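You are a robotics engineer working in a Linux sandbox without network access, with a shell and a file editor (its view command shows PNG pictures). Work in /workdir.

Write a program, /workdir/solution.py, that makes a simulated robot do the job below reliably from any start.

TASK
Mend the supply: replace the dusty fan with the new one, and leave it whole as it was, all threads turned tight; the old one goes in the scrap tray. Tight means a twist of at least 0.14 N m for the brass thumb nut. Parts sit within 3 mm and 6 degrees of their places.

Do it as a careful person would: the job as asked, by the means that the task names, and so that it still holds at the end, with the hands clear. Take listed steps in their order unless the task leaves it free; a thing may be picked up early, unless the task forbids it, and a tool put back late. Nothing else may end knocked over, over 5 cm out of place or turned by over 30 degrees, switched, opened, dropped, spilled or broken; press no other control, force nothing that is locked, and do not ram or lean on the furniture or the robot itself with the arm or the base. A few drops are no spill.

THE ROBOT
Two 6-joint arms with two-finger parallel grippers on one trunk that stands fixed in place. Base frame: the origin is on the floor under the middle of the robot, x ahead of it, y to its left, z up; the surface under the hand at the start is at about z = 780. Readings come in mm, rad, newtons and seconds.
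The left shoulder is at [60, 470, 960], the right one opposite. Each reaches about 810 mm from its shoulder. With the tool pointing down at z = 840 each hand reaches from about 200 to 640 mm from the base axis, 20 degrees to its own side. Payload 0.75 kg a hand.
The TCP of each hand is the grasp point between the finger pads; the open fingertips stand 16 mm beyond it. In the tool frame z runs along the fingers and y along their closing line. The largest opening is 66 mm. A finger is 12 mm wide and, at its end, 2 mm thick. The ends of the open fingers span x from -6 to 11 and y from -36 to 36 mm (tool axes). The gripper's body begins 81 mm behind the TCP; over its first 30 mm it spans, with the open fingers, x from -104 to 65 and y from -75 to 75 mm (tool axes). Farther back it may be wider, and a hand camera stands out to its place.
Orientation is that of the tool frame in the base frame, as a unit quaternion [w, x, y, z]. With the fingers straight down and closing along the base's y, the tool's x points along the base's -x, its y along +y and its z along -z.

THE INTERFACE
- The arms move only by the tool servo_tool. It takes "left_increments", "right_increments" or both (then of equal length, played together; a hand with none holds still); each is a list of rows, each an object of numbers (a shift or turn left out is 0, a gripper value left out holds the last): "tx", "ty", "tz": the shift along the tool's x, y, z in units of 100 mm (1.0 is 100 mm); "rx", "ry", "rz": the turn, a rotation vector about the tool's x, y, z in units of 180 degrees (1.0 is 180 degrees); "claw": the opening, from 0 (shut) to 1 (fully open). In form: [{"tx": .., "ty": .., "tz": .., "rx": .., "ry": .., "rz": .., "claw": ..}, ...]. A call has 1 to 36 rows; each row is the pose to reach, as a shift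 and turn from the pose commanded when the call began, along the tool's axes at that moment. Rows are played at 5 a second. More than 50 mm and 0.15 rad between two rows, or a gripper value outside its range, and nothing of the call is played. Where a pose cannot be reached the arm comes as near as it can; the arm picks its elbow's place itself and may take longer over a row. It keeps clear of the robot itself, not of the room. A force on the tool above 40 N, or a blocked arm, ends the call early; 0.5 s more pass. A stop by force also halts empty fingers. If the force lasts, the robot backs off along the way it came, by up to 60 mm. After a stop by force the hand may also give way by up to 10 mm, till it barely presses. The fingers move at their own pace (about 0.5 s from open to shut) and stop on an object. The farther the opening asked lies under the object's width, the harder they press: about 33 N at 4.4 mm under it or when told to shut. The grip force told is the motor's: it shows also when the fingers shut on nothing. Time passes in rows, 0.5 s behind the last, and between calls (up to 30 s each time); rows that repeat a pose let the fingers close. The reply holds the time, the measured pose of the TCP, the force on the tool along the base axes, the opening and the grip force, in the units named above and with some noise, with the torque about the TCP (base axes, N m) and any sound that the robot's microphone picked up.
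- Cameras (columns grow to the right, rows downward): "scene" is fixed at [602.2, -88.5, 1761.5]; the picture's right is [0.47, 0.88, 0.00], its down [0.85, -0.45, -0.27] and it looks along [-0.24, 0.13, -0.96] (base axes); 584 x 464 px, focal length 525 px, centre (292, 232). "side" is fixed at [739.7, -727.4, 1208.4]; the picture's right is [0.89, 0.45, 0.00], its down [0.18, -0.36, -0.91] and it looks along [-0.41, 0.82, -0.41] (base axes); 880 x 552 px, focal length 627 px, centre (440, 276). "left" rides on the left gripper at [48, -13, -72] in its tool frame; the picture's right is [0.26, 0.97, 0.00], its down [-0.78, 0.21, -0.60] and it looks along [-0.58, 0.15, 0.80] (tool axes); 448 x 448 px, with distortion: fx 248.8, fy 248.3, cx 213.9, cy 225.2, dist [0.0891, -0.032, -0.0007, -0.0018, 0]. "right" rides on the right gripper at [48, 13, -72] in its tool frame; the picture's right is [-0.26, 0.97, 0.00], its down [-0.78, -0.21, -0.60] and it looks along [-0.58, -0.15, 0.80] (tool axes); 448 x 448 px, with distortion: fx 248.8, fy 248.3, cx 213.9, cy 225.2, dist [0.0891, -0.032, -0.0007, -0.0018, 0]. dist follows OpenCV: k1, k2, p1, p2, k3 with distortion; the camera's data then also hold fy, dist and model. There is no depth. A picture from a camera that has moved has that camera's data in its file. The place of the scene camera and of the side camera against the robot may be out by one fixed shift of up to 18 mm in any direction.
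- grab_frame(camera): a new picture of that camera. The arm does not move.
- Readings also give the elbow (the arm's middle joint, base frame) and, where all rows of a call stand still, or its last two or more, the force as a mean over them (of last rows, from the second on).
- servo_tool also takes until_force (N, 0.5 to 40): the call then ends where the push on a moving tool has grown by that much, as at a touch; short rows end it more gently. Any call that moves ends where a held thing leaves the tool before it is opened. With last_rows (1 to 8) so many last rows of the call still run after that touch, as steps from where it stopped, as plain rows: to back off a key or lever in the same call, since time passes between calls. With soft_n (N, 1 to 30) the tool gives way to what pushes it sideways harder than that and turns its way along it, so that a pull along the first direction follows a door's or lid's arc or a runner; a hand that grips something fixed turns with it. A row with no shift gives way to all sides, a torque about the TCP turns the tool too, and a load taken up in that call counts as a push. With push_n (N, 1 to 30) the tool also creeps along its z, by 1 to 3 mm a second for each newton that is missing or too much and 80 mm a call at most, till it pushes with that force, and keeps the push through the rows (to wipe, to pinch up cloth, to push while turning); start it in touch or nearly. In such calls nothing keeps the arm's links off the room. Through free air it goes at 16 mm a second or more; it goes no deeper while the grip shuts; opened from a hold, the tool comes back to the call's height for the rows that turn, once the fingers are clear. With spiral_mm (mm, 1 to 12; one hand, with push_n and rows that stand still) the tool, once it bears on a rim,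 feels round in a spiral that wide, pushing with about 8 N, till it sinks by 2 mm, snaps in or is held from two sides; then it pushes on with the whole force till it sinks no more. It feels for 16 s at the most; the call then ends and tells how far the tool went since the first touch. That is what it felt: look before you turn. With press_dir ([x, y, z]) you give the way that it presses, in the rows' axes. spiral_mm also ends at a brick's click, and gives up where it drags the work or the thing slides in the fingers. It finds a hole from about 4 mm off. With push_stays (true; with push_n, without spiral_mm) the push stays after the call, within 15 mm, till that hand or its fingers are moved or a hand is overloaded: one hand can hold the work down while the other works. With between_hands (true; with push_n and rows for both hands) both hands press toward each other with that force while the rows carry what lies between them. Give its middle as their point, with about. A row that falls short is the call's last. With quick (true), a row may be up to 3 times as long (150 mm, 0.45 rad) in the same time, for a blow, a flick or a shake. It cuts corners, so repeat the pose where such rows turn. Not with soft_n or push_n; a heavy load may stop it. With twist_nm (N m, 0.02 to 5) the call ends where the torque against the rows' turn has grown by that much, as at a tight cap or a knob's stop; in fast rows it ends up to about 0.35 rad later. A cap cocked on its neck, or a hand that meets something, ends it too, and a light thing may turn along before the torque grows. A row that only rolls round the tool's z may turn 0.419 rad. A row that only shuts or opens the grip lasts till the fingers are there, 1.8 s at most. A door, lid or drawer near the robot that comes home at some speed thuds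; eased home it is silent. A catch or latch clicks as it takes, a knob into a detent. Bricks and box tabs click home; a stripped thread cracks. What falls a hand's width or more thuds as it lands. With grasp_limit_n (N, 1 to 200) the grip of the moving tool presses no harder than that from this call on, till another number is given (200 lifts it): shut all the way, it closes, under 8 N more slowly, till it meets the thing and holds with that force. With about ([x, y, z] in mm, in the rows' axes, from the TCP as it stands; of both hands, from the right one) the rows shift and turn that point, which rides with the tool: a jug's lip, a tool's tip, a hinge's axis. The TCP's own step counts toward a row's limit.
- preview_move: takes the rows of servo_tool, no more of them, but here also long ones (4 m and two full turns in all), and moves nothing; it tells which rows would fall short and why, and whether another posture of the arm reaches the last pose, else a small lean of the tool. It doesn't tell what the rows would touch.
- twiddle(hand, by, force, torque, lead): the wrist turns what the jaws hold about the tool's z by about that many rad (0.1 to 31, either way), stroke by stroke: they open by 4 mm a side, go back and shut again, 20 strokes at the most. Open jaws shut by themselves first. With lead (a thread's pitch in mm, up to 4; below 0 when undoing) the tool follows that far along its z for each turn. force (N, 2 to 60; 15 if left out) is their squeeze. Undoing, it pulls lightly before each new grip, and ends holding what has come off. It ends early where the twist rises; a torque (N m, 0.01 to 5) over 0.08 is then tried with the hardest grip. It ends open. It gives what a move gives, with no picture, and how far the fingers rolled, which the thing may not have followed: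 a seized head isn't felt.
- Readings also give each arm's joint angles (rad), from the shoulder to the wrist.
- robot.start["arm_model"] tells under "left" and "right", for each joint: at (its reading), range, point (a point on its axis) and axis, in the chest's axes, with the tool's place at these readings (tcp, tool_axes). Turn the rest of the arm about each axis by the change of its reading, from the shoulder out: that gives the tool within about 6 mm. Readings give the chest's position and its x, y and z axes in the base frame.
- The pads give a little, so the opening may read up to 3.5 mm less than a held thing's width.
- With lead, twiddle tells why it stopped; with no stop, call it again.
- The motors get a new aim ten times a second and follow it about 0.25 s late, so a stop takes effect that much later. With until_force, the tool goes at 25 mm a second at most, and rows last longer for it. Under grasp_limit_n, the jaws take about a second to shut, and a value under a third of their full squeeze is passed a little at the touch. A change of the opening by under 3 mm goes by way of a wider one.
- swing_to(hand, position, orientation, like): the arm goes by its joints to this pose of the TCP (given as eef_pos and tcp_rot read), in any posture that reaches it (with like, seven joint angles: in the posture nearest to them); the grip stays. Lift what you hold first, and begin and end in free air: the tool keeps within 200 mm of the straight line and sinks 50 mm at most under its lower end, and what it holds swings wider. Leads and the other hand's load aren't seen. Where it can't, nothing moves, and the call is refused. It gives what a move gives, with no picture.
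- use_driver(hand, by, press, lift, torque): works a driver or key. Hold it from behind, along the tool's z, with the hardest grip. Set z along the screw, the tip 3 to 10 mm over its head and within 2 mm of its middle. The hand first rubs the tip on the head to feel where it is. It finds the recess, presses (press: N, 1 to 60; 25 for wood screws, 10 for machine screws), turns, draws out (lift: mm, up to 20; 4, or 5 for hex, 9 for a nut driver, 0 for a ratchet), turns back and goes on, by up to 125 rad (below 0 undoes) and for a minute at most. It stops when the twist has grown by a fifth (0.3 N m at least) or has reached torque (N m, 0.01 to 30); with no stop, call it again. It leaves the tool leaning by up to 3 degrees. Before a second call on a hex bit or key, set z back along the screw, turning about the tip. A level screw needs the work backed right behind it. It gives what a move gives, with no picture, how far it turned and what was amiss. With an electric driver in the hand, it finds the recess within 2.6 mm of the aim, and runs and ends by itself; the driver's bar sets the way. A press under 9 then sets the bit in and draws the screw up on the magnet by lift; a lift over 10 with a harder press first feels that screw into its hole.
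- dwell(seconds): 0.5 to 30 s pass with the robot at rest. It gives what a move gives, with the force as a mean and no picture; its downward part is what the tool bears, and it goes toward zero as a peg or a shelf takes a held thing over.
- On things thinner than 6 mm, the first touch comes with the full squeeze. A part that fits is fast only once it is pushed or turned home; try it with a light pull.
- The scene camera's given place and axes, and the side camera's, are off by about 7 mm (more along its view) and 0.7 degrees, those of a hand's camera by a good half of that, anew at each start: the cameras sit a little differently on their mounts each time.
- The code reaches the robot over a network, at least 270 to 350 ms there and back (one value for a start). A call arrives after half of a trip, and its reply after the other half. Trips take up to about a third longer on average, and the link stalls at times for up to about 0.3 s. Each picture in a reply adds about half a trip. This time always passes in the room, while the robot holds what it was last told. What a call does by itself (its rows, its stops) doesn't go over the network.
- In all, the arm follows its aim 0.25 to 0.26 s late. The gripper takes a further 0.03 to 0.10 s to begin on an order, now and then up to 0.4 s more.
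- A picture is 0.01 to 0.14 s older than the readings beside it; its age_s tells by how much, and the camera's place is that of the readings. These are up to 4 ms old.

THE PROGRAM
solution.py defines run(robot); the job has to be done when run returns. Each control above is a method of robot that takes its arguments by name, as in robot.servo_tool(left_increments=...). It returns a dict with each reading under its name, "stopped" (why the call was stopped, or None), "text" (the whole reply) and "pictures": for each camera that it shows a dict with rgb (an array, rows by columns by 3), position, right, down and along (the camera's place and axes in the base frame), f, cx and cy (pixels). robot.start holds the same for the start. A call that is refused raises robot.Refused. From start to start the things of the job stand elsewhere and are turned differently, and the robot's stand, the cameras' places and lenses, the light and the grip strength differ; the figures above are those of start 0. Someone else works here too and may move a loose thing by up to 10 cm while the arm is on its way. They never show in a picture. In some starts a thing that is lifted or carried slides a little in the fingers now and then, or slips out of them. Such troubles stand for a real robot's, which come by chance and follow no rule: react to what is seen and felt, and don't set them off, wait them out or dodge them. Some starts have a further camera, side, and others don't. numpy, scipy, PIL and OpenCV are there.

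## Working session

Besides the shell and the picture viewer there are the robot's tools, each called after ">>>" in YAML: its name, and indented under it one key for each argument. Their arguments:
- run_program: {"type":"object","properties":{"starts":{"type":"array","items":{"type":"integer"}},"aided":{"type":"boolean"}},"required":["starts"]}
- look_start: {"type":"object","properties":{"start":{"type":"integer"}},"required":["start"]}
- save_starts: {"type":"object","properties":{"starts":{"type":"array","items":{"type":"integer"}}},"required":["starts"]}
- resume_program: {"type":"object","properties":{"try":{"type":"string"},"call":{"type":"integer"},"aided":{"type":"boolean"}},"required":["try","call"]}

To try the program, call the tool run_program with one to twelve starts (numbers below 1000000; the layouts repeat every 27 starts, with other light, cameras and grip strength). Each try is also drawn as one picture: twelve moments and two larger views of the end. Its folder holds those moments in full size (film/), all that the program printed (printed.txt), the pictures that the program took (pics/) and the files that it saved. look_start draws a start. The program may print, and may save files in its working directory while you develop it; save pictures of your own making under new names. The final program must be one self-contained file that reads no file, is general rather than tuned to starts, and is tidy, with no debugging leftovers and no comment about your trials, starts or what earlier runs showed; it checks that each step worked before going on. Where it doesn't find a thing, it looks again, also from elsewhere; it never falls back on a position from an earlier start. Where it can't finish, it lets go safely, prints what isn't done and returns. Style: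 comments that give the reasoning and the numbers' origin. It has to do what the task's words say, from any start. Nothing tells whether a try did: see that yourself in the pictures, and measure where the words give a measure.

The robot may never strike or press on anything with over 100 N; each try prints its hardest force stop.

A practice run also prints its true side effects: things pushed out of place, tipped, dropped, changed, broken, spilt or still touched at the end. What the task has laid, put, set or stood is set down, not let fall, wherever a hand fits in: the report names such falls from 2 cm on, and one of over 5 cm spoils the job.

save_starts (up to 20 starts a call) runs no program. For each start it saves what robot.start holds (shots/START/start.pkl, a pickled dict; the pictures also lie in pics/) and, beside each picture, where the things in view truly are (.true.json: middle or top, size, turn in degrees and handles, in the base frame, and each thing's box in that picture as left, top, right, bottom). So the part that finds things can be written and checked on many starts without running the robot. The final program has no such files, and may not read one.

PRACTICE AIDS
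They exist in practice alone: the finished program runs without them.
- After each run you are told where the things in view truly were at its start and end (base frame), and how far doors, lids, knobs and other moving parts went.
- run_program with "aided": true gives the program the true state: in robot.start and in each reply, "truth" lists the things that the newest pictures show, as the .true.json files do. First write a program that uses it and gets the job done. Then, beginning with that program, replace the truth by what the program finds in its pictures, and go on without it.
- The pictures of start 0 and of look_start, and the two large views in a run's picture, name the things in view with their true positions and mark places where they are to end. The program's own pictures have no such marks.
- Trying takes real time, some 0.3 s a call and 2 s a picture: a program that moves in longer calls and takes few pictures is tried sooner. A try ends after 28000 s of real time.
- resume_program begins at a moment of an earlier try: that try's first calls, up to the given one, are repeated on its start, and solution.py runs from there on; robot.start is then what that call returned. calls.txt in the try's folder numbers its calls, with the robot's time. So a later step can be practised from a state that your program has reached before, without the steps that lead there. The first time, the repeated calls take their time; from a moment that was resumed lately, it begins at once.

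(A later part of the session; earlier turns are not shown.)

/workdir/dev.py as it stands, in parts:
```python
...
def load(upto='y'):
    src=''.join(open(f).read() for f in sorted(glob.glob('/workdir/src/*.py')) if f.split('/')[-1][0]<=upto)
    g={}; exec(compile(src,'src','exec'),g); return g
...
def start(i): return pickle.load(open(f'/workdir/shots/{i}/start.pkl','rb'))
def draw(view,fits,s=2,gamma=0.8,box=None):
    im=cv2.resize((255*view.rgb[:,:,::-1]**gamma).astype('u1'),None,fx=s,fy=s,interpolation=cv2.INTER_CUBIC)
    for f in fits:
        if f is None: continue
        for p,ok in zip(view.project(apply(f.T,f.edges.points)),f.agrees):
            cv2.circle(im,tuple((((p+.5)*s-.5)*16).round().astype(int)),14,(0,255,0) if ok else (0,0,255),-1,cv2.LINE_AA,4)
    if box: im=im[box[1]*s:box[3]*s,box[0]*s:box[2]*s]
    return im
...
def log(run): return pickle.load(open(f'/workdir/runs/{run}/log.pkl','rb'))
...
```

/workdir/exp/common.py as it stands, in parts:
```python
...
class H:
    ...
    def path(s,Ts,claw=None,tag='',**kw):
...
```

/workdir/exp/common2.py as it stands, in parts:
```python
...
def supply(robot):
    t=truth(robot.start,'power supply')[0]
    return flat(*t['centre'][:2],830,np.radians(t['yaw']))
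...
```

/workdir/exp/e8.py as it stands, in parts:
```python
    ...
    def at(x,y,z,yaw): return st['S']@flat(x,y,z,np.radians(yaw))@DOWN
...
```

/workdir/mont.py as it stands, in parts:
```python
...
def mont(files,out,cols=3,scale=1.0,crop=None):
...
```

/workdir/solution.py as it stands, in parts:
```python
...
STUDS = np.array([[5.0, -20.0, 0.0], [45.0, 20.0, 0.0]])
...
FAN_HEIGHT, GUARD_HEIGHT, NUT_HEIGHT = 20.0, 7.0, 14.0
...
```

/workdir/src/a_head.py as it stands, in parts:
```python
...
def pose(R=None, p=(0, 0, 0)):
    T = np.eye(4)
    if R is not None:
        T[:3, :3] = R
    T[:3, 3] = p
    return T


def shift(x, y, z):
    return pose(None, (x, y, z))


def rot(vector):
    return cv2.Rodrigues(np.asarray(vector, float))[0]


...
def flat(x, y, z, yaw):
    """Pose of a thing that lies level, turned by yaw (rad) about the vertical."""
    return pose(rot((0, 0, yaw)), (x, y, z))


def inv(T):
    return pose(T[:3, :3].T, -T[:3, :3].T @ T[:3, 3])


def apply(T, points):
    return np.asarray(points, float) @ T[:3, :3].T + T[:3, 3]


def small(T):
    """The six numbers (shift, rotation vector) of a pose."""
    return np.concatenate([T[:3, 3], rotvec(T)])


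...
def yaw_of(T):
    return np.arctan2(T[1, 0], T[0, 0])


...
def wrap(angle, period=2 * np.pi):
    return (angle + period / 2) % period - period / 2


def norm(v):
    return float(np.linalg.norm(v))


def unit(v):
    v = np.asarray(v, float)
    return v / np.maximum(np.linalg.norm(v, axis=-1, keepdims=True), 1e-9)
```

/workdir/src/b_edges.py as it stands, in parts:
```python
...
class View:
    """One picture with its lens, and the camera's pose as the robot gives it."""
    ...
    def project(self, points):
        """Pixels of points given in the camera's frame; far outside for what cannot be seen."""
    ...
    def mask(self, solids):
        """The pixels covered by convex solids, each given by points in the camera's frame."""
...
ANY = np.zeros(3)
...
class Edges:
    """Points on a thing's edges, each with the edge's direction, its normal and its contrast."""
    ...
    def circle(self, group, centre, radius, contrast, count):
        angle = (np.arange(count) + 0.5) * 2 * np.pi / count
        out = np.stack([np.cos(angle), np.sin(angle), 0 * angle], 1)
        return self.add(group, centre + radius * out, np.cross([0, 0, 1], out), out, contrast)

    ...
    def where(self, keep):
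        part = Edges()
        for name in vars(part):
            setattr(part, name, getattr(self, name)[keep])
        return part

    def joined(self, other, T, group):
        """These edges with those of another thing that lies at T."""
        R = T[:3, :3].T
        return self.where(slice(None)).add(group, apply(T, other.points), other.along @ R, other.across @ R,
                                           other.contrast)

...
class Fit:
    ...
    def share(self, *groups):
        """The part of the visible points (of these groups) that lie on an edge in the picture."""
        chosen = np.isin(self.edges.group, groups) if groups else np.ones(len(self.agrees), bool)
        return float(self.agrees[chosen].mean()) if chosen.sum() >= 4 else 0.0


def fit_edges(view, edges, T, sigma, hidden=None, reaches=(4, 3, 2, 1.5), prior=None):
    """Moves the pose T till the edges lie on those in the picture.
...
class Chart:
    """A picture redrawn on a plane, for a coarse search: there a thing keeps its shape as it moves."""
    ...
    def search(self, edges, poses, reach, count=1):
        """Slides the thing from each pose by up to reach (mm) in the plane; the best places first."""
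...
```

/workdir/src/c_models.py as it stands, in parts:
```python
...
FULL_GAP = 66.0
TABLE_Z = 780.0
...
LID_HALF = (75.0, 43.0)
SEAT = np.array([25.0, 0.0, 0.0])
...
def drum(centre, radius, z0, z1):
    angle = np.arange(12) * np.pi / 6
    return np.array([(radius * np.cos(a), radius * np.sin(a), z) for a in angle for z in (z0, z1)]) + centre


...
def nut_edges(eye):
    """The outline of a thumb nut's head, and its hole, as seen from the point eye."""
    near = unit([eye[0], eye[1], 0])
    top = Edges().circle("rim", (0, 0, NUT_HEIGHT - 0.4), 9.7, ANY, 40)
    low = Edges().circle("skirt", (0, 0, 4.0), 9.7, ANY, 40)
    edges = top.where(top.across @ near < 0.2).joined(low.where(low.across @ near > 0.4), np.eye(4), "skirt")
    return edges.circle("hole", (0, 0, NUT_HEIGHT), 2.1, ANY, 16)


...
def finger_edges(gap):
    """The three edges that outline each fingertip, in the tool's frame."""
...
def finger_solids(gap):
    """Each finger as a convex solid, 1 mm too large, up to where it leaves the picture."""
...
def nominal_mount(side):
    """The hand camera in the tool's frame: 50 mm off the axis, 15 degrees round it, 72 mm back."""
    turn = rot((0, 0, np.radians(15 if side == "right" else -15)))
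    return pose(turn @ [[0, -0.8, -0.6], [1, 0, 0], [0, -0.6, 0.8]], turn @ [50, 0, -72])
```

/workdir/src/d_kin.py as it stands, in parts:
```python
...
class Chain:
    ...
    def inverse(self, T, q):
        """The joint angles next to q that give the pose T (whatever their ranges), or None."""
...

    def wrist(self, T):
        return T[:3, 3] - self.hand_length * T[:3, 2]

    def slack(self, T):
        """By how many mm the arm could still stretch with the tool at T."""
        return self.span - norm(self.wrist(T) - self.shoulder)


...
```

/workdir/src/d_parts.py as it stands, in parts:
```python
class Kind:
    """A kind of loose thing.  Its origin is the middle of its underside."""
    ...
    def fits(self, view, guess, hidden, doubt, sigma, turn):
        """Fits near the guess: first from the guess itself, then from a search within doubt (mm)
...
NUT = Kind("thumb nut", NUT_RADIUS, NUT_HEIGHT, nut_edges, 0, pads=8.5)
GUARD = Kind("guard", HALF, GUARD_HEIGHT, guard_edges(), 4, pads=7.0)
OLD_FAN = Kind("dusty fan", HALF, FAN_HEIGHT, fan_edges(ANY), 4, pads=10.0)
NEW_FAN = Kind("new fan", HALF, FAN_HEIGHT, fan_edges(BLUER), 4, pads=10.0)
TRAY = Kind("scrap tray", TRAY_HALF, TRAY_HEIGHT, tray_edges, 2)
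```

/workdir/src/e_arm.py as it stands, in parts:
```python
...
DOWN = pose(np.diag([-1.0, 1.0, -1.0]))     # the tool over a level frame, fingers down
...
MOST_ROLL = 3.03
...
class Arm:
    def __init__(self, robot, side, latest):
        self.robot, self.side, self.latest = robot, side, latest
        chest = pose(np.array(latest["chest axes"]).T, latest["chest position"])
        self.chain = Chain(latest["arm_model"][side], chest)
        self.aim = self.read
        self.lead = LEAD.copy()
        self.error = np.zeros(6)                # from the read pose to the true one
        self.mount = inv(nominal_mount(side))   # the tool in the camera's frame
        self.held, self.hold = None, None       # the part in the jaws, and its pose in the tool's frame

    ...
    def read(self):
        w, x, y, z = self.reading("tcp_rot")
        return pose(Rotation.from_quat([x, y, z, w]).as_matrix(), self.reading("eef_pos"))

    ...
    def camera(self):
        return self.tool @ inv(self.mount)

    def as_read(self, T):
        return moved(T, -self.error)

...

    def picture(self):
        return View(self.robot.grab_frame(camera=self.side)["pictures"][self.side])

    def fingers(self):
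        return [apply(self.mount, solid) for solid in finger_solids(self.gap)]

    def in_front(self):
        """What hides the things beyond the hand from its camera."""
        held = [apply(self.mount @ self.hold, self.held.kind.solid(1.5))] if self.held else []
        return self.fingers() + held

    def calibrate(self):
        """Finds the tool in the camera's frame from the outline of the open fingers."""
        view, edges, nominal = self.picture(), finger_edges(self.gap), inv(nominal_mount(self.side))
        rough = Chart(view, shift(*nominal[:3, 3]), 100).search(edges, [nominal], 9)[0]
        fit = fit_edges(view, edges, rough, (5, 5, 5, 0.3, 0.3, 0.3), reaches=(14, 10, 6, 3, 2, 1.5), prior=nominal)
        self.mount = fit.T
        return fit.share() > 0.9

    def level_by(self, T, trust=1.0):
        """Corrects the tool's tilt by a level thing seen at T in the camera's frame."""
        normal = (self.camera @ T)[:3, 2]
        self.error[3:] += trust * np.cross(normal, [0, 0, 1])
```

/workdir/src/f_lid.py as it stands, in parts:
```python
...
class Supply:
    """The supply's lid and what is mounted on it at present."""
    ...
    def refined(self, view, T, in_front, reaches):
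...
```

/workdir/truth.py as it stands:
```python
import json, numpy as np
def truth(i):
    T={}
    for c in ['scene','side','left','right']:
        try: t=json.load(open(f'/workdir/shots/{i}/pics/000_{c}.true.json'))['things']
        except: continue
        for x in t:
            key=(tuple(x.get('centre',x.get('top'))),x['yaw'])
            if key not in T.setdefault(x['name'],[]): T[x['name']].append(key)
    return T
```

View /workdir/v/m.png

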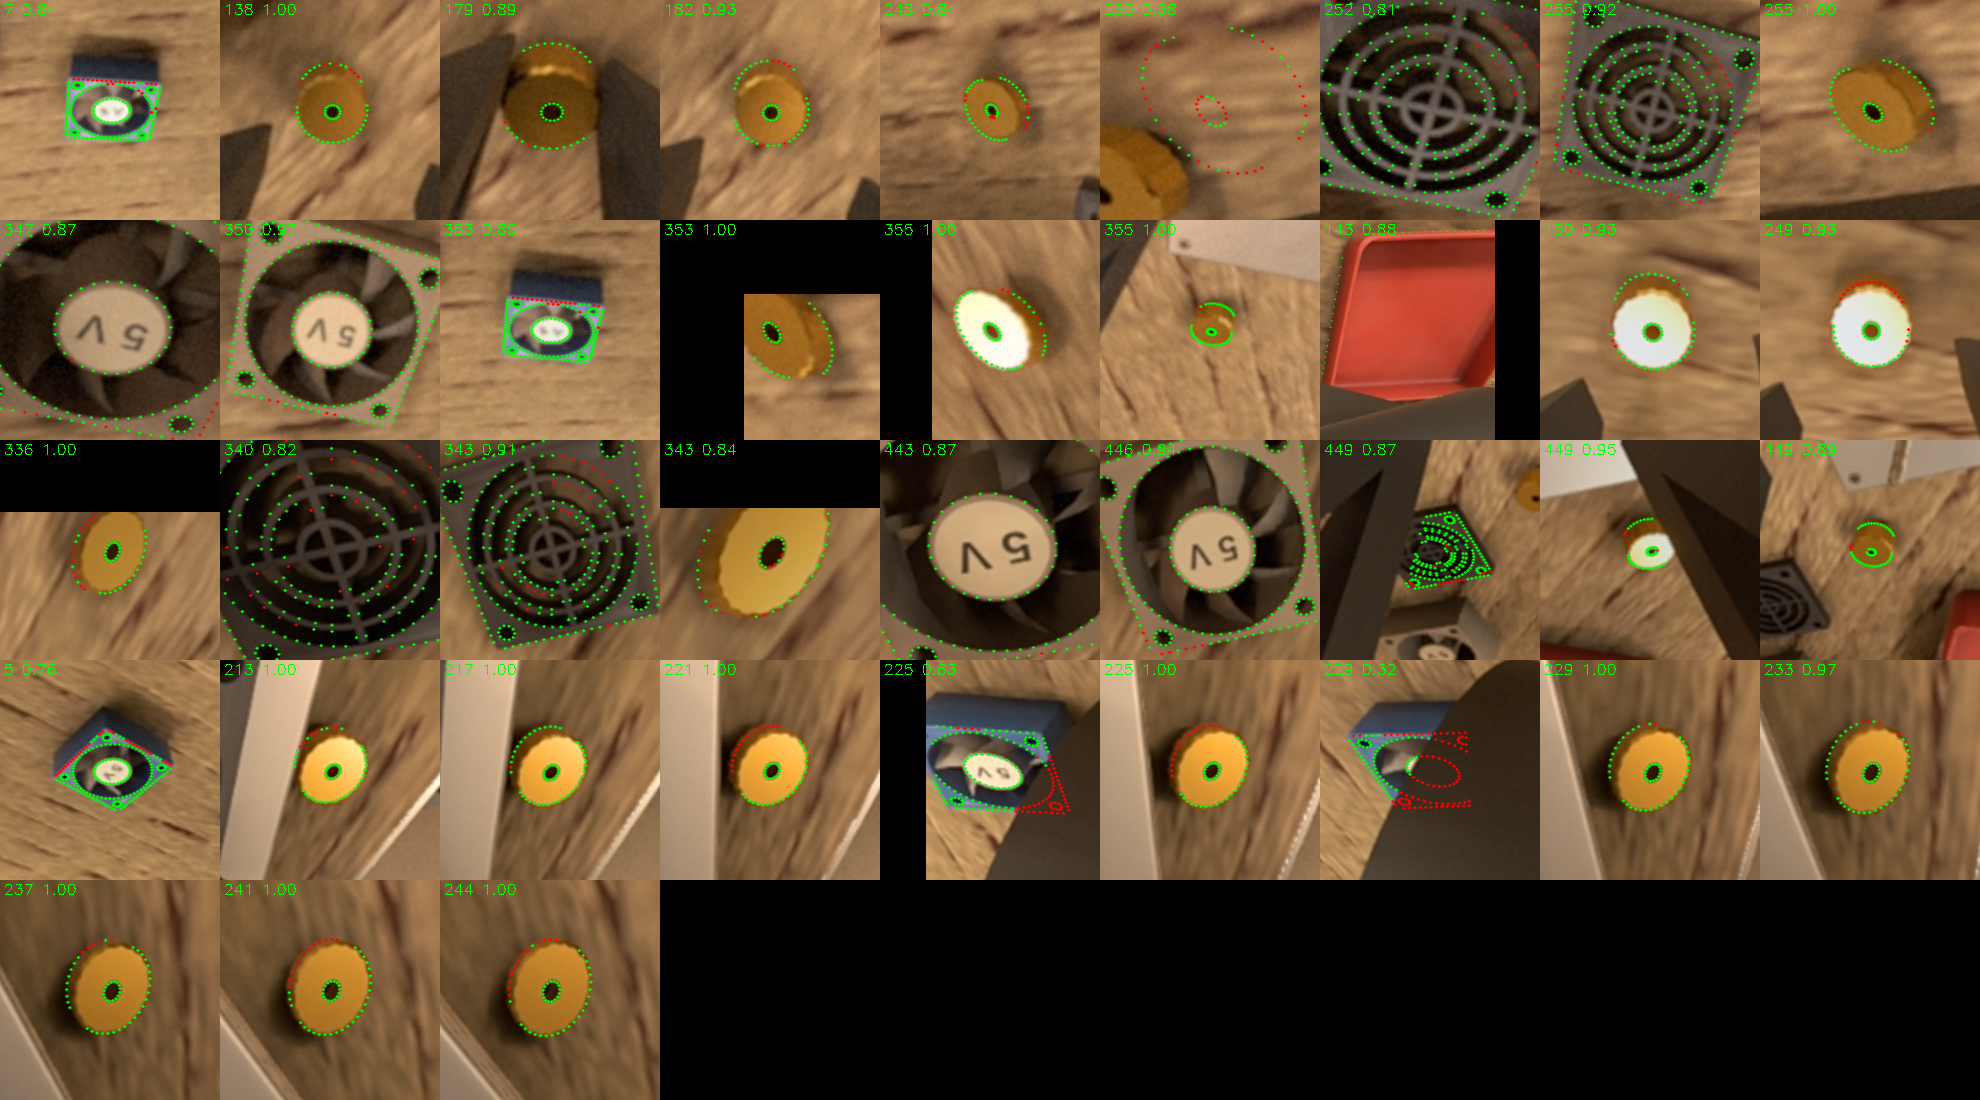

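```bash
cd /workdir && cat > t22.py <<'EOF'
from dev import *
import sys
data=[]
for run in sys.argv[1:]:
    L=log(run); k=0
    for l in L:
        if l['name']!='grab_frame' or 'T' not in l or l['gap']>25 or l['gap']<16: continue
        t={}
        for x in l['r']['truth']: t.setdefault(x['name'],[]).append(x)
        if 'power supply' not in t: continue
        s=t['power supply'][0]; S=flat(*s['centre'][:2],830,np.radians(s['yaw']))
        n=[(apply(inv(S),x['centre'])-STUDS[0],x) for x in t.get('brass thumb nut',[])]
        n=[x for x in n if norm(x[0][:2])<1.6 and x[0][2]<39.5 and x[1]['tilt']<3]
        if not n: continue
        v=View(list(l['r']['pictures'].values())[0]); sup=Supply(S)
        fing=[apply(l['mount'],x) for x in finger_solids(l['gap'])]
        f=sup.fit(v,l['T'],fing+[apply(l['mount'],drum((0,0,0),11,0,22))],20)
        data.append((run,l['n'],v,l['mount'],v.mask(fing),f.T,n[0][0][2]-7))
print(len(data))
def full(eye,r=9.7,skirt=True,hole=2.1):
    near = unit([eye[0], eye[1], 0])
    top = Edges().circle("rim", (0, 0, NUT_HEIGHT - 0.4), r, ANY, 48)
    low = Edges().circle("skirt", (0, 0, 4.0), r, ANY, 48)
    e=top.joined(low.where(low.across @ near > 0.4), np.eye(4), "skirt") if skirt else top
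    return e.circle("hole", (0, 0, NUT_HEIGHT), hole, ANY, 16)
ims=[]
for name,ef,sig in [('cur',nut_edges,(4,1,4,.5,20,.01)),('cur tilt3',nut_edges,(4,1,4,.5,3,.01)),('cur tilt.5',nut_edges,(4,1,4,.5,.5,.01)),('cur y.2 t1',nut_edges,(4,.2,4,.5,1,.01)),('full t1',full,(4,1,4,.5,1,.01)),('full noskirt t1',lambda e:full(e,skirt=False),(4,1,4,.5,1,.01))]:
    K=Kind('n',10,14,ef,0); out={}
    for run,n,v,mount,hid,T,z in data:
        G=mount@pose(DOWN[:3,:3],(0,0,18)); f=max(K.fits(v,G,hid,6,sig,0),key=lambda f:f.count)
        P=inv(T)@f.T; d=P[:3,3]-STUDS[0]-[0,0,z]; R=(inv(T)@mount)[:3,:3]
        out.setdefault(run,[]).append(np.r_[(R.T@d)[:2],d[2],f.score,(inv(mount)@f.T)[:2,3]])
        if name=='cur tilt3' and len(out[run])%6==1:
            c=v.project(apply(f.T,(0,0,12))).astype(int); ims.append(draw(v,[f],s=4,box=(c[0]-45,c[1]-50,c[0]+45,c[1]+40)))
    print(name)
    for run,o in out.items(): o=np.array(o); print('   ',run,len(o),'mean',o.mean(0),'sd',o.std(0))
mont.mont(ims[:15],'v/m.png',5,1)
EOF
python3 t22.py 010_start0 010_start2 010_start6 010_start8
```

```text
25
cur
    010_start0 12 mean [ 1.45  0.19  0.64  0.83 -0.39 -0.14] sd [3.78 0.28 1.1  0.26 1.27 0.31]
    010_start2 4 mean [-1.34  0.42 -1.46  1.   -3.54  0.48] sd [0.15 0.19 0.2  0.   0.74 0.1 ]
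    010_start6 3 mean [ 0.14 -0.01 -0.3   0.93  0.23  0.15] sd [0.08 0.14 0.11 0.   0.16 0.06]
    010_start8 6 mean [ 2.47 -3.01  3.75  0.68 -1.47  1.45] sd [4.73 4.81 4.36 0.21 3.32 3.43]
cur tilt3
    010_start0 12 mean [ 1.33  0.14  0.4   0.83 -0.51 -0.19] sd [3.82 0.26 0.65 0.26 1.23 0.46]
    010_start2 4 mean [-1.16  0.35 -1.11  0.97 -3.37  0.4 ] sd [0.63 0.32 0.56 0.04 1.27 0.04]
    010_start6 3 mean [ 0.26 -0.13  0.05  0.91  0.36  0.03] sd [0.11 0.13 0.18 0.03 0.15 0.08]
    010_start8 6 mean [ 2.71 -2.67  2.6   0.64 -1.24  1.79] sd [5.32 4.24 4.48 0.32 2.97 2.99]
cur tilt.5
    010_start0 12 mean [ 1.16  0.17  0.43  0.81 -0.68 -0.16] sd [3.82 0.27 0.52 0.26 1.18 0.49]
    010_start2 4 mean [-1.6   0.37 -1.33  1.   -3.81  0.43] sd [0.27 0.24 0.32 0.   0.88 0.07]
    010_start6 3 mean [-0.04 -0.07 -0.11  0.93  0.05  0.08] sd [0.13 0.21 0.19 0.   0.14 0.09]
    010_start8 6 mean [ 2.   -3.05  3.46  0.53 -1.94  1.41] sd [4.49 4.75 4.27 0.38 3.72 3.41]
cur y.2 t1
    010_start0 12 mean [ 1.26  0.18  0.57  0.79 -0.58 -0.14] sd [4.01 0.3  0.74 0.25 1.04 0.44]
    010_start2 4 mean [-1.39  0.28 -1.14  0.95 -3.59  0.34] sd [0.92 0.14 1.35 0.04 0.33 0.41]
    010_start6 3 mean [-0.33  0.15 -0.66  0.91 -0.23  0.31] sd [0.2  0.33 0.48 0.03 0.33 0.22]
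    010_start8 6 mean [ 2.56 -2.8   4.33  0.38 -1.38  1.66] sd [4.8  4.84 4.06 0.38 3.39 3.33]
full t1
    010_start0 12 mean [ 0.94 -0.14 -0.53  0.73 -0.9  -0.46] sd [3.63 1.09 2.74 0.24 1.53 1.37]
    010_start2 4 mean [-2.74  0.58 -2.79  0.79 -4.95  0.64] sd [2.16 0.44 2.64 0.1  1.86 0.55]
    010_start6 3 mean [ 0.2  -0.23  0.22  0.9   0.3  -0.07] sd [0.37 0.12 0.59 0.03 0.32 0.2 ]
    010_start8 6 mean [ 1.79 -4.1   1.64  0.67 -2.15  0.36] sd [4.7  6.32 4.06 0.18 4.01 3.45]
full noskirt t1
    010_start0 12 mean [-0.71 -0.49 -2.83  0.76 -2.55 -0.81] sd [5.44 0.66 1.9  0.26 1.46 0.48]
    010_start2 4 mean [-3.45  0.77 -3.62  0.84 -5.65  0.83] sd [1.86 0.44 2.27 0.11 1.91 0.45]
    010_start6 3 mean [ 0.82 -0.45  1.06  0.95  0.92 -0.3 ] sd [0.37 0.06 0.36 0.01 0.21 0.07]
    010_start8 6 mean [ 2.07 -3.06  1.89  0.65 -1.87  1.4 ] sd [4.53 4.71 5.09 0.21 3.59 3.36]
```

View /workdir/v/m.png

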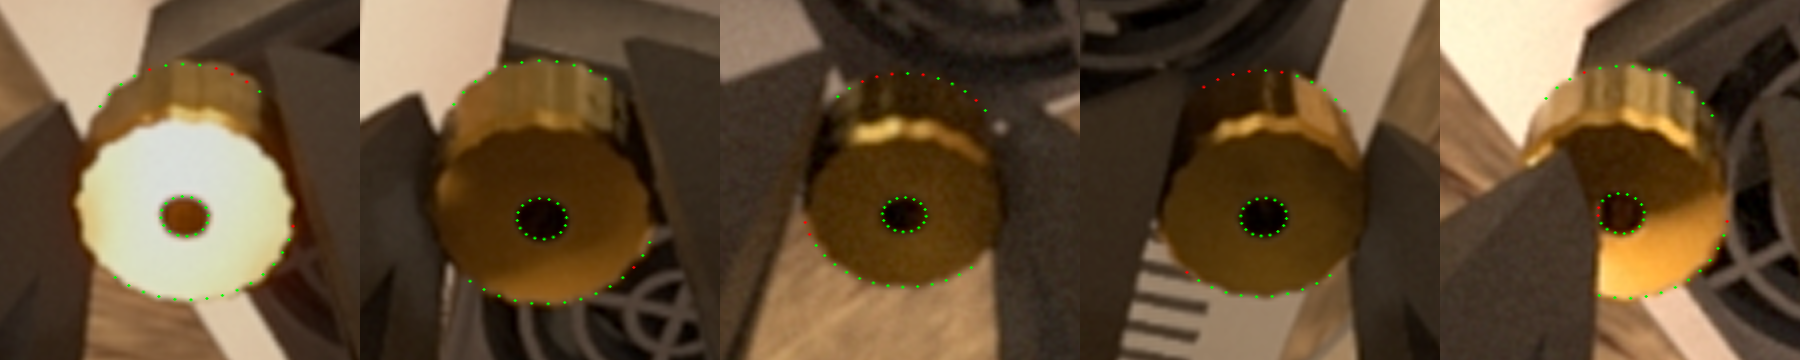

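```bash
cd /workdir && cat > t23.py <<'EOF'
from dev import *
import sys,os
if not os.path.exists('v/t23.pkl'):
  data=[]
  for run in sys.argv[1:]:
    L=log(run); k=0
    for l in L:
        if l['name']!='grab_frame' or 'T' not in l or l['gap']>36 or l['gap']<28: continue
        t={}
        for x in l['r']['truth']: t.setdefault(x['name'],[]).append(x)
        if 'power supply' not in t: continue
        s=t['power supply'][0]; S=flat(*s['centre'][:2],830,np.radians(s['yaw']))
        v=View(list(l['r']['pictures'].values())[0]); sup=Supply(S)
        fing=[apply(l['mount'],x) for x in finger_solids(l['gap'])]
        f=sup.fit(v,l['T'],fing,20)
        tcp=(inv(f.T)@l['mount'])[:3,3]; i=int(np.argmin([norm(tcp[:2]-s[:2]) for s in STUDS]))
        n=[(apply(inv(S),x['centre'])-STUDS[i],x) for x in t.get('brass thumb nut',[])]
        n=[x for x in n if norm(x[0][:2])<1.6 and x[0][2]<39.5 and x[1]['tilt']<3]
        if not n or tcp[2]>55 or norm(tcp[:2]-STUDS[i][:2])>3.5: continue
        data.append((run,l['n'],list(l['r']['pictures'].values())[0],l['mount'],v.mask(fing),f.T@shift(*STUDS[i]),n[0][0][2]-7))
  pickle.dump(data,open('v/t23.pkl','wb'))
data=pickle.load(open('v/t23.pkl','rb')); print(len(data))
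def mk(r=9.7,near=False,skirt=True,n=40,zt=13.6,zs=4,c=ANY):
  def f(eye):
    ne = unit([eye[0], eye[1], 0])
    top = Edges().circle("rim", (0, 0, zt), r, c, n)
    low = Edges().circle("skirt", (0, 0, zs), r, c, n)
    if not near: top=top.where(top.across@ne<0.2)
    e=top.joined(low.where(low.across @ ne > 0.3), np.eye(4), "skirt") if skirt else top
    return e.circle("hole", (0, 0, NUT_HEIGHT), 2.1, ANY, 16)
  return f
Y=-unit([0.55,0.25,-1])
for name,ef in [('cur',mk()),('n64',mk(n=64)),('noskirt',mk(n=64,skirt=False)),('near',mk(n=64,near=True)),('yellow',mk(n=64,c=Y)),('yellow ns',mk(n=64,c=Y,skirt=False)),('r9.8',mk(9.8,n=64))]:
    K=Kind('n',10,14,ef,0); out={}
    for run,n,p,mount,hid,T,z in data:
        v=View(p); G=T@shift(0,0,z+1); f=K.refined(v,G,hid,(4,4,4,.7,.7,.01),G)
        d=(inv(T)@f.T)[:3,3]-[0,0,z]; R=(inv(T)@mount)[:3,:3]
        eye=inv(T)[:3,3]; top=d+[0,0,z+14]; ray=top-eye; k=-(eye[:2]@ray[:2])/(ray[:2]@ray[:2])
        out.setdefault(run,[]).append(np.r_[(R.T@d)[:2],d[2],f.score,(eye+k*ray)[2]-14-z])
    print(name)
    for run,o in out.items(): o=np.array(o); print('   ',run,len(o),'mean',o.mean(0),'sd',o.std(0))
EOF
python3 t23.py 010_start0 010_start2 010_start6 010_start8 009_start0 009_start2
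```

```text
191
cur
    010_start0 41 mean [-0.06  0.19  0.32  0.82  0.31] sd [0.14 0.11 0.57 0.09 0.42]
    010_start2 11 mean [-0.17  0.24 -0.47  0.74 -0.15] sd [0.17 0.06 0.26 0.05 0.3 ]
    010_start6 14 mean [0.1  0.09 0.12 0.89 0.04] sd [0.2  0.1  0.39 0.04 0.32]
    010_start8 20 mean [ 0.05  0.28 -0.03  0.89 -0.25] sd [0.27 0.11 0.64 0.06 0.33]
    009_start0 69 mean [ 0.35 -0.14  0.54  0.91  0.12] sd [0.37 0.52 0.49 0.06 0.6 ]
    009_start2 36 mean [-0.16  0.19 -0.1   0.78  0.18] sd [0.2  0.15 0.36 0.05 0.37]
n64
    010_start0 41 mean [-0.12  0.17  0.14  0.83  0.23] sd [0.16 0.12 0.63 0.08 0.43]
    010_start2 11 mean [-0.08  0.24 -0.41  0.74 -0.22] sd [0.18 0.06 0.23 0.06 0.31]
    010_start6 14 mean [ 0.13  0.1   0.07  0.88 -0.04] sd [0.17 0.07 0.36 0.04 0.3 ]
    010_start8 20 mean [ 0.06  0.29 -0.07  0.86 -0.33] sd [0.23 0.1  0.6  0.09 0.35]
    009_start0 69 mean [ 0.33 -0.15  0.46  0.91  0.07] sd [0.38 0.52 0.47 0.07 0.58]
    009_start2 36 mean [-0.11  0.18 -0.1   0.78  0.11] sd [0.21 0.16 0.35 0.05 0.37]
noskirt
    010_start0 41 mean [-1.1  -0.2  -1.21  0.92  0.57] sd [0.7  0.3  1.35 0.04 0.32]
    010_start2 11 mean [-2.46  0.8  -3.3   0.96  0.3 ] sd [0.37 0.06 0.54 0.04 0.28]
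    010_start6 14 mean [-0.27  0.29 -0.44  0.86  0.06] sd [0.35 0.17 0.57 0.05 0.29]
    010_start8 20 mean [-0.62  0.07 -1.    0.91 -0.09] sd [0.87 0.32 1.4  0.04 0.36]
    009_start0 69 mean [-0.03 -0.3  -0.01  0.93  0.2 ] sd [0.48 0.48 0.38 0.06 0.62]
    009_start2 36 mean [-2.    0.66 -2.42  0.91  0.51] sd [0.56 0.17 0.85 0.05 0.34]
near
    010_start0 41 mean [-0.48  0.04 -0.33  0.78  0.37] sd [0.99 0.42 1.69 0.1  0.39]
    010_start2 11 mean [ 0.12  0.24 -0.17  0.64 -0.25] sd [0.1  0.06 0.29 0.06 0.29]
    010_start6 14 mean [ 0.25  0.04  0.25  0.83 -0.06] sd [0.17 0.07 0.35 0.05 0.3 ]
    010_start8 20 mean [ 0.16  0.35  0.1   0.76 -0.33] sd [0.21 0.07 0.56 0.13 0.35]
    009_start0 69 mean [ 0.42 -0.11  0.62  0.82  0.07] sd [0.41 0.5  0.45 0.06 0.59]
    009_start2 36 mean [0.06 0.18 0.09 0.67 0.08] sd [0.2  0.16 0.36 0.06 0.37]
yellow
    010_start0 41 mean [0.02 0.19 0.62 0.61 0.49] sd [0.24 0.09 0.42 0.12 0.34]
    010_start2 11 mean [-0.61  0.38 -0.81  0.7   0.13] sd [0.32 0.06 0.39 0.06 0.31]
    010_start6 14 mean [-0.42  0.28 -0.68  0.79  0.03] sd [0.29 0.14 0.33 0.06 0.34]
    010_start8 20 mean [ 0.07  0.27  0.08  0.68 -0.16] sd [0.18 0.12 0.37 0.12 0.38]
    009_start0 69 mean [ 0.13 -0.27  0.18  0.61  0.14] sd [0.48 0.53 0.53 0.11 0.61]
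    009_start2 36 mean [-0.54  0.28 -0.38  0.71  0.44] sd [0.38 0.19 0.57 0.06 0.38]
yellow ns
    010_start0 41 mean [-0.37  0.07  0.08  0.61  0.61] sd [0.29 0.1  0.49 0.11 0.35]
    010_start2 11 mean [-1.42  0.54 -1.81  0.74  0.29] sd [0.26 0.06 0.4  0.05 0.29]
    010_start6 14 mean [-1.06  0.5  -1.46  0.82  0.19] sd [0.17 0.09 0.26 0.05 0.32]
    010_start8 20 mean [-0.14  0.22 -0.21  0.68 -0.1 ] sd [0.28 0.19 0.4  0.12 0.4 ]
    009_start0 69 mean [-0.16 -0.37 -0.21  0.62  0.22] sd [0.53 0.54 0.51 0.12 0.62]
    009_start2 36 mean [-1.41  0.48 -1.45  0.74  0.61] sd [0.28 0.17 0.57 0.05 0.37]
r9.8
    010_start0 41 mean [-0.48  0.03 -0.51  0.81  0.2 ] sd [0.16 0.12 0.63 0.08 0.43]
    010_start2 11 mean [-0.49  0.35 -1.03  0.74 -0.25] sd [0.19 0.06 0.23 0.07 0.31]
    010_start6 14 mean [-0.25  0.26 -0.56  0.84 -0.07] sd [0.18 0.07 0.38 0.06 0.3 ]
    010_start8 20 mean [-0.3   0.18 -0.73  0.83 -0.36] sd [0.22 0.1  0.58 0.11 0.35]
    009_start0 69 mean [-0.03 -0.29 -0.16  0.86  0.04] sd [0.38 0.52 0.47 0.08 0.58]
    009_start2 36 mean [-0.51  0.28 -0.71  0.78  0.09] sd [0.21 0.16 0.33 0.05 0.37]
```

```bash
cd /workdir
python3 - <<'EOF'
p='/workdir/src/c_models.py'; s=open(p).read()
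s=s.replace("9.7, ANY, 40)","9.7, ANY, 64)").replace("low.across @ near > 0.4","low.across @ near > 0.3")
open(p,'w').write(s)
p='/workdir/src/e_arm.py'; s=open(p).read()
i=s.index("    def picture(self)")
s=s[:i]+'''    def picture(self):
        view = View(self.robot.grab_frame(camera=self.side)["pictures"][self.side])
        if self.mount_share < 0.97 and self.gap > FULL_GAP - 3:
            self.calibrate(view)
        return view

    def calibrate(self, view):
        """Finds the tool in the camera's frame from the outline of the open fingers."""
        edges, nominal = finger_edges(self.gap), inv(nominal_mount(self.side))
        rough = Chart(view, shift(*nominal[:3, 3]), 100).search(edges, [nominal], 9)[0]
        fit = fit_edges(view, edges, rough, (5, 5, 5, 0.3, 0.3, 0.3), reaches=(14, 10, 6, 3, 2, 1.5), prior=nominal)
        if fit.share() > max(self.mount_share, 0.7):
            self.mount, self.mount_share = fit.T, fit.share()

    def fingers(self):
        return [apply(self.mount, solid) for solid in finger_solids(self.gap)]

    def in_front(self):
        """What hides the things beyond the hand from its camera."""
        held = [apply(self.mount @ self.hold, self.held.kind.solid(1.5))] if self.held else []
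        return self.fingers() + held

    def sees(self, T, height, tilt=1.0, depth=1.0):
        """The place of a level thing at a known height that is seen at T in the camera's frame.

        That it is level and how high it lies tell how far the arm's readings are off; tilt and
        depth (0 to 1) are how much the fit is trusted in these."""
        self.error[3:] += tilt * np.cross((self.camera @ T)[:3, 2], [0, 0, 1])
        self.error[2] += depth * (height - (self.camera @ T)[2, 3])
        seen, eye = self.camera @ T, self.camera[:3, 3]
        point = eye + (seen[:3, 3] - eye) * (height - eye[2]) / (seen[2, 3] - eye[2])
        return flat(*point, yaw_of(seen))
'''
s=s.replace("        self.held, self.hold","        self.mount_share = 0.0                  # how much of the fingers' outline speaks for that\n        self.held, self.hold")
open(p,'w').write(s)
EOF
cat > src/h_bench.py <<'EOF'

# ---------------------------------------------------------------------------------------------
# What lies where, and how a part can be taken from one place to another
# ---------------------------------------------------------------------------------------------

PADS = np.array([2.0, 0.0, 10.0])
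QUARTERS = np.arange(4) * np.pi / 2


def grasp(kind, yaw, lean=0.0):
    """The tool's pose in a part's frame.  Leaning about the closing line keeps the pads flat on it."""
    return flat(0, 0, kind.pads, yaw) @ DOWN @ pose(rot((0, np.radians(lean), 0))) @ shift(*-PADS)


def lattice(xs, ys, zs):
    return np.stack(np.meshgrid(xs, ys, zs), -1).reshape(-1, 3).astype(float)


def hand_points(side, gap):
    """Points on the gripper's body and camera and, if a gap is given, on the fingers."""
    body = lattice(np.linspace(-104, 65, 9), np.linspace(-75, 75, 8), [-81, -111])
    points = [body, apply(nominal_mount(side), lattice([-22, 0, 22], [-22, 0, 22], [0, -24]))]
    for solid in finger_solids(gap) if gap else ():
        points += [solid[:8:2] + t * (solid[8::2] - solid[:8:2]) for t in np.linspace(0, 1.5, 7)]
    return np.vstack(points)


class Part:
    def __init__(self, kind, place=None):
        self.kind = kind
        self.place = place      # where it was last seen lying; None while it is mounted or held


class Bench:
    def __init__(self, supply, tray, new_fan, bare):
        self.supply, self.tray, self.new_fan = Supply(supply), Part(TRAY, tray), Part(NEW_FAN, new_fan)
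        self.old_fan, self.guard, self.nuts = Part(OLD_FAN), Part(GUARD), [Part(NUT), Part(NUT)]
        self.bare = bare
        self.offset = np.zeros(3)       # from the scene camera's places to the hand camera's

    def loose(self, but=()):
        return [part for part in [self.tray, self.new_fan, self.old_fan, self.guard] + self.nuts
                if part.place is not None and part not in but]

    def room(self, points, but=()):
        """The least distance from some points to the things on the table."""
        boxes = [(self.supply.place, LID_HALF, 0), (self.supply.place @ shift(*SEAT), (31, 31), 43)]
        boxes += [(part.place, part.kind.half, part.kind.height) for part in self.loose(but)]
        least = np.inf
        for place, half, top in boxes:
            local = apply(inv(place), points)
            outside = np.maximum(np.column_stack([np.abs(local[:, :2]) - half, local[:, 2] - top]), 0)
            least = np.minimum(least, np.linalg.norm(outside, axis=1))
        return least

    def allows(self, arm, T, part, on_table):
        """Can the hand stand at T for this part, and rise from there?"""
        if min(arm.chain.slack(arm.as_read(shift(0, 0, z) @ T)) for z in (0, 45)) < 8:
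            return False
        body = apply(T, hand_points(arm.side, part.kind.opening if on_table else None))
        if self.room(body, [part]).min() < 9:
            return False
        q = arm.chain.inverse(arm.as_read(T), arm.chain.facing(T))
        return q is not None and abs(wrap(q[5])) < MOST_ROLL - 0.2

    def spots(self, part):
        """Free places on the table for a part, and how crowded (mm) each one is."""
        free = self.bare[::4, ::4] > part.kind.half[0] + 20
        points = np.column_stack([MAP_X[::4, ::4][free], MAP_Y[::4, ::4][free], np.full(free.sum(), TABLE_Z)])
        points += self.offset
        room = self.room(points, [part]) - part.kind.half[0]
        return points[room > 28], np.maximum(55 - room[room > 28], 0)

    def plan(self, part, source, arms, goals, costs, most_lean, quarters=QUARTERS, on_table=(True, True)):
        """The arm, grasp and goal that cost least; a degree of lean costs 1.  None if there is none."""
        options = []
        for arm in arms:
            for lean in np.arange(-most_lean, most_lean + 1, 4):
                for yaw in quarters:
                    G = grasp(part.kind, yaw, lean)
                    if self.allows(arm, source @ G, part, on_table[0]):
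                        wrists = goals[:, :3, :3] @ arm.chain.wrist(G) + goals[:, :3, 3] + (0, 0, 45)
                        near = np.linalg.norm(wrists - arm.chain.shoulder, axis=1) < arm.chain.span - 14
                        options += [(costs[i] + abs(lean), arm, G, i) for i in np.flatnonzero(near)]
        for _, arm, G, i in sorted(options, key=lambda option: option[0]):
            if self.allows(arm, goals[i] @ G, part, on_table[1]):
                return arm, G, goals[i]
        return None
EOF
python3 - <<'EOF'
p='/workdir/src/d_kin.py'; s=open(p).read()
s=s.replace('''    def wrist(self, T):''','''    def facing(self, T):
        """Joint angles to start from for the pose T: the waist and the hand are turned towards it."""
        def bearing(v):
            return np.arctan2(v[1], v[0])
        q = self.at.copy()
        turn = wrap(bearing(self.wrist(T) - self.shoulder) - bearing(self.wrist(self.tool) - self.shoulder))
        q[0] += turn * self.axes[0, 2]
        q[5] += wrap(yaw_of(T) - yaw_of(self.tool) - turn) * self.axes[5, 2]
        return q

    def wrist(self, T):''')
open(p,'w').write(s)
EOF
cat > t24.py <<'EOF'
from dev import *
for i in range(40):
    s=start(i); out=[]
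    for side in ('left','right'):
        a=Arm(None,side,dict(s)); a.calibrate(View(s['pictures'][side])); out.append((round(a.mount_share,2),small(nominal_mount(side)@a.mount)[:3].round(1).tolist()))
    print(i,out)
for run in ('010_start0','010_start2','010_start6','010_start8','009_start0','009_start2'):
    L=log(run); side=list([l for l in L if 'mount' in l][0]['r']['pictures'])[0]; s=start(int(run[9:])); gap=66;k=0
    print(run,small(nominal_mount(side)@[l for l in L if 'mount' in l][0]['mount'])[:3])
    for l in L:
        if l['name']!='grab_frame': gap=l['r'].get(side+'_finger_gap',gap); continue
        if gap>63:
            k+=1
            if k>3 and k%3: continue
            a=Arm(None,side,dict(s)); a.latest[side+'_finger_gap']=gap; a.calibrate(View(l['r']['pictures'][side])); print('   ',l['n'],round(a.mount_share,2),small(nominal_mount(side)@a.mount)[:3])
EOF
python3 t24.py
```

```text
0 [(1.0, [-1.9, -4.2, -5.4]), (1.0, [5.5, -3.7, -3.6])]
1 [(0.9, [4.7, -2.5, -0.2]), (0.95, [-7.9, 0.6, 6.6])]
2 [(0.97, [-4.2, 0.1, 0.2]), (0.98, [-1.6, 1.3, 5.2])]
3 [(0.97, [4.0, -2.3, -1.6]), (0.96, [-0.7, -1.1, 4.4])]
4 [(0.94, [4.1, 1.1, -0.6]), (0.97, [0.8, -2.4, -2.7])]
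5 [(0.99, [2.4, 2.1, -3.0]), (0.95, [0.5, 0.5, 4.5])]
6 [(0.9, [0.8, 6.1, -3.8]), (0.99, [4.1, -1.8, -3.5])]
7 [(0.95, [2.1, 1.4, 1.8]), (0.91, [-1.1, 2.8, 7.2])]
8 [(0.98, [-0.9, 2.4, -0.9]), (0.0, [-0.0, -0.0, 0.0])]
9 [(1.0, [-1.5, 0.0, -4.4]), (0.97, [0.2, 1.3, -5.5])]
10 [(0.98, [0.3, -4.5, 3.4]), (1.0, [0.5, 1.1, -1.0])]
11 [(0.93, [-3.9, 2.4, 2.9]), (0.93, [6.7, 2.8, -4.5])]
12 [(0.97, [-0.9, 1.1, 3.4]), (0.96, [2.7, 1.7, -3.8])]
13 [(0.98, [-3.1, 1.1, 4.0]), (0.98, [0.5, 1.2, 1.7])]
14 [(0.97, [-2.7, 0.5, 3.0]), (0.98, [2.6, -0.5, 1.1])]
15 [(0.98, [3.5, 0.2, 1.5]), (1.0, [5.0, 0.3, -5.7])]
16 [(0.92, [2.4, 1.4, 3.6]), (1.0, [-1.6, -2.0, 0.9])]
17 [(0.99, [0.8, -2.8, 0.5]), (0.99, [6.5, -0.3, -4.6])]
18 [(1.0, [-1.9, 2.7, -0.1]), (1.0, [-5.3, -0.5, 3.1])]
19 [(0.98, [-1.9, 3.0, -1.2]), (0.88, [6.8, -2.0, -4.2])]
20 [(0.98, [-1.4, -5.8, -0.5]), (0.94, [2.3, -1.4, 2.4])]
21 [(0.98, [-3.9, -0.2, 3.5]), (0.97, [-3.3, -1.7, 4.2])]
22 [(0.72, [4.7, -5.1, -1.9]), (0.86, [-6.1, 2.0, -0.1])]
23 [(1.0, [-2.3, 4.5, 2.5]), (0.92, [-3.6, 0.4, -0.0])]
24 [(0.99, [-2.7, -5.2, 5.0]), (0.88, [-8.0, 3.6, 6.2])]
25 [(0.98, [2.6, -1.0, -7.1]), (1.0, [-4.5, -0.8, 9.4])]
26 [(0.93, [0.5, 1.3, 2.5]), (0.98, [2.0, -1.0, -5.4])]
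27 [(0.99, [0.0, -2.6, 0.1]), (1.0, [0.7, -1.1, 2.5])]
28 [(0.97, [2.5, 2.5, -3.5]), (0.99, [-5.4, -0.7, 3.5])]
29 [(0.95, [-0.3, -0.4, -4.4]), (0.98, [-6.7, -0.8, -0.7])]
30 [(0.92, [-4.6, 2.9, 9.3]), (0.96, [0.1, -0.3, 2.1])]
31 [(1.0, [3.2, 2.0, -8.0]), (0.96, [1.6, -0.6, -3.6])]
32 [(1.0, [2.0, 3.5, -0.3]), (0.97, [-1.4, -1.1, 0.9])]
33 [(1.0, [-4.1, 2.3, 9.4]), (0.98, [6.2, 0.1, -7.4])]
34 [(0.96, [-2.1, -3.8, -3.6]), (0.91, [-3.4, 4.3, 2.4])]
35 [(0.98, [5.3, -1.8, -0.5]), (0.91, [-0.7, -2.3, 1.1])]
36 [(1.0, [-0.2, -5.4, 0.6]), (0.99, [-1.1, -0.0, 0.5])]
37 [(0.99, [-2.8, -0.2, 7.9]), (1.0, [-6.3, -3.3, 4.6])]
38 [(0.9, [1.4, 1.9, 0.8]), (0.0, [-0.0, -0.0, 0.0])]
39 [(0.95, [0.8, -0.2, -1.9]), (0.98, [-1.2, -0.3, -0.7])]
010_start0 [ 5.54 -3.72 -3.56]
    3 0.99 [ 5.54 -3.72 -3.56]
    5 0.98 [ 5.52 -3.7  -3.58]
010_start2 [-4.17  0.13  0.17]
    3 0.98 [-4.17  0.13  0.17]
    5 0.94 [-4.16  0.14  0.11]
010_start6 [ 0.84  6.05 -3.79]
    3 0.89 [ 0.84  6.05 -3.79]
    5 0.99 [ 0.84  6.04 -3.78]
010_start8 [ 3.64 -2.64 -2.48]
    3 0.73 [ 3.71 -2.53 -2.73]
    5 0.0 [-0. -0.  0.]
009_start0 [ 5.54 -3.72 -3.56]
    5 0.99 [ 5.54 -3.72 -3.56]
    7 1.0 [ 5.52 -3.7  -3.59]
    253 1.0 [ 5.52 -3.7  -3.57]
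    343 0.89 [ 5.57 -3.73 -3.58]
    350 0.97 [ 5.59 -3.68 -3.76]
    356 0.98 [ 5.58 -3.68 -3.76]
    446 0.91 [ 5.57 -3.72 -3.58]
009_start2 [-4.17  0.12  0.15]
    5 0.97 [-4.17  0.12  0.15]
    7 0.99 [-4.16  0.14  0.11]
    185 0.9 [-4.16  0.14  0.09]
    191 0.98 [-4.12  0.13 -0.02]
    258 0.93 [-4.32  0.25  0.52]
    264 0.92 [-4.16  0.17 -0.01]
    355 0.91 [-4.11  0.17  0.09]
```

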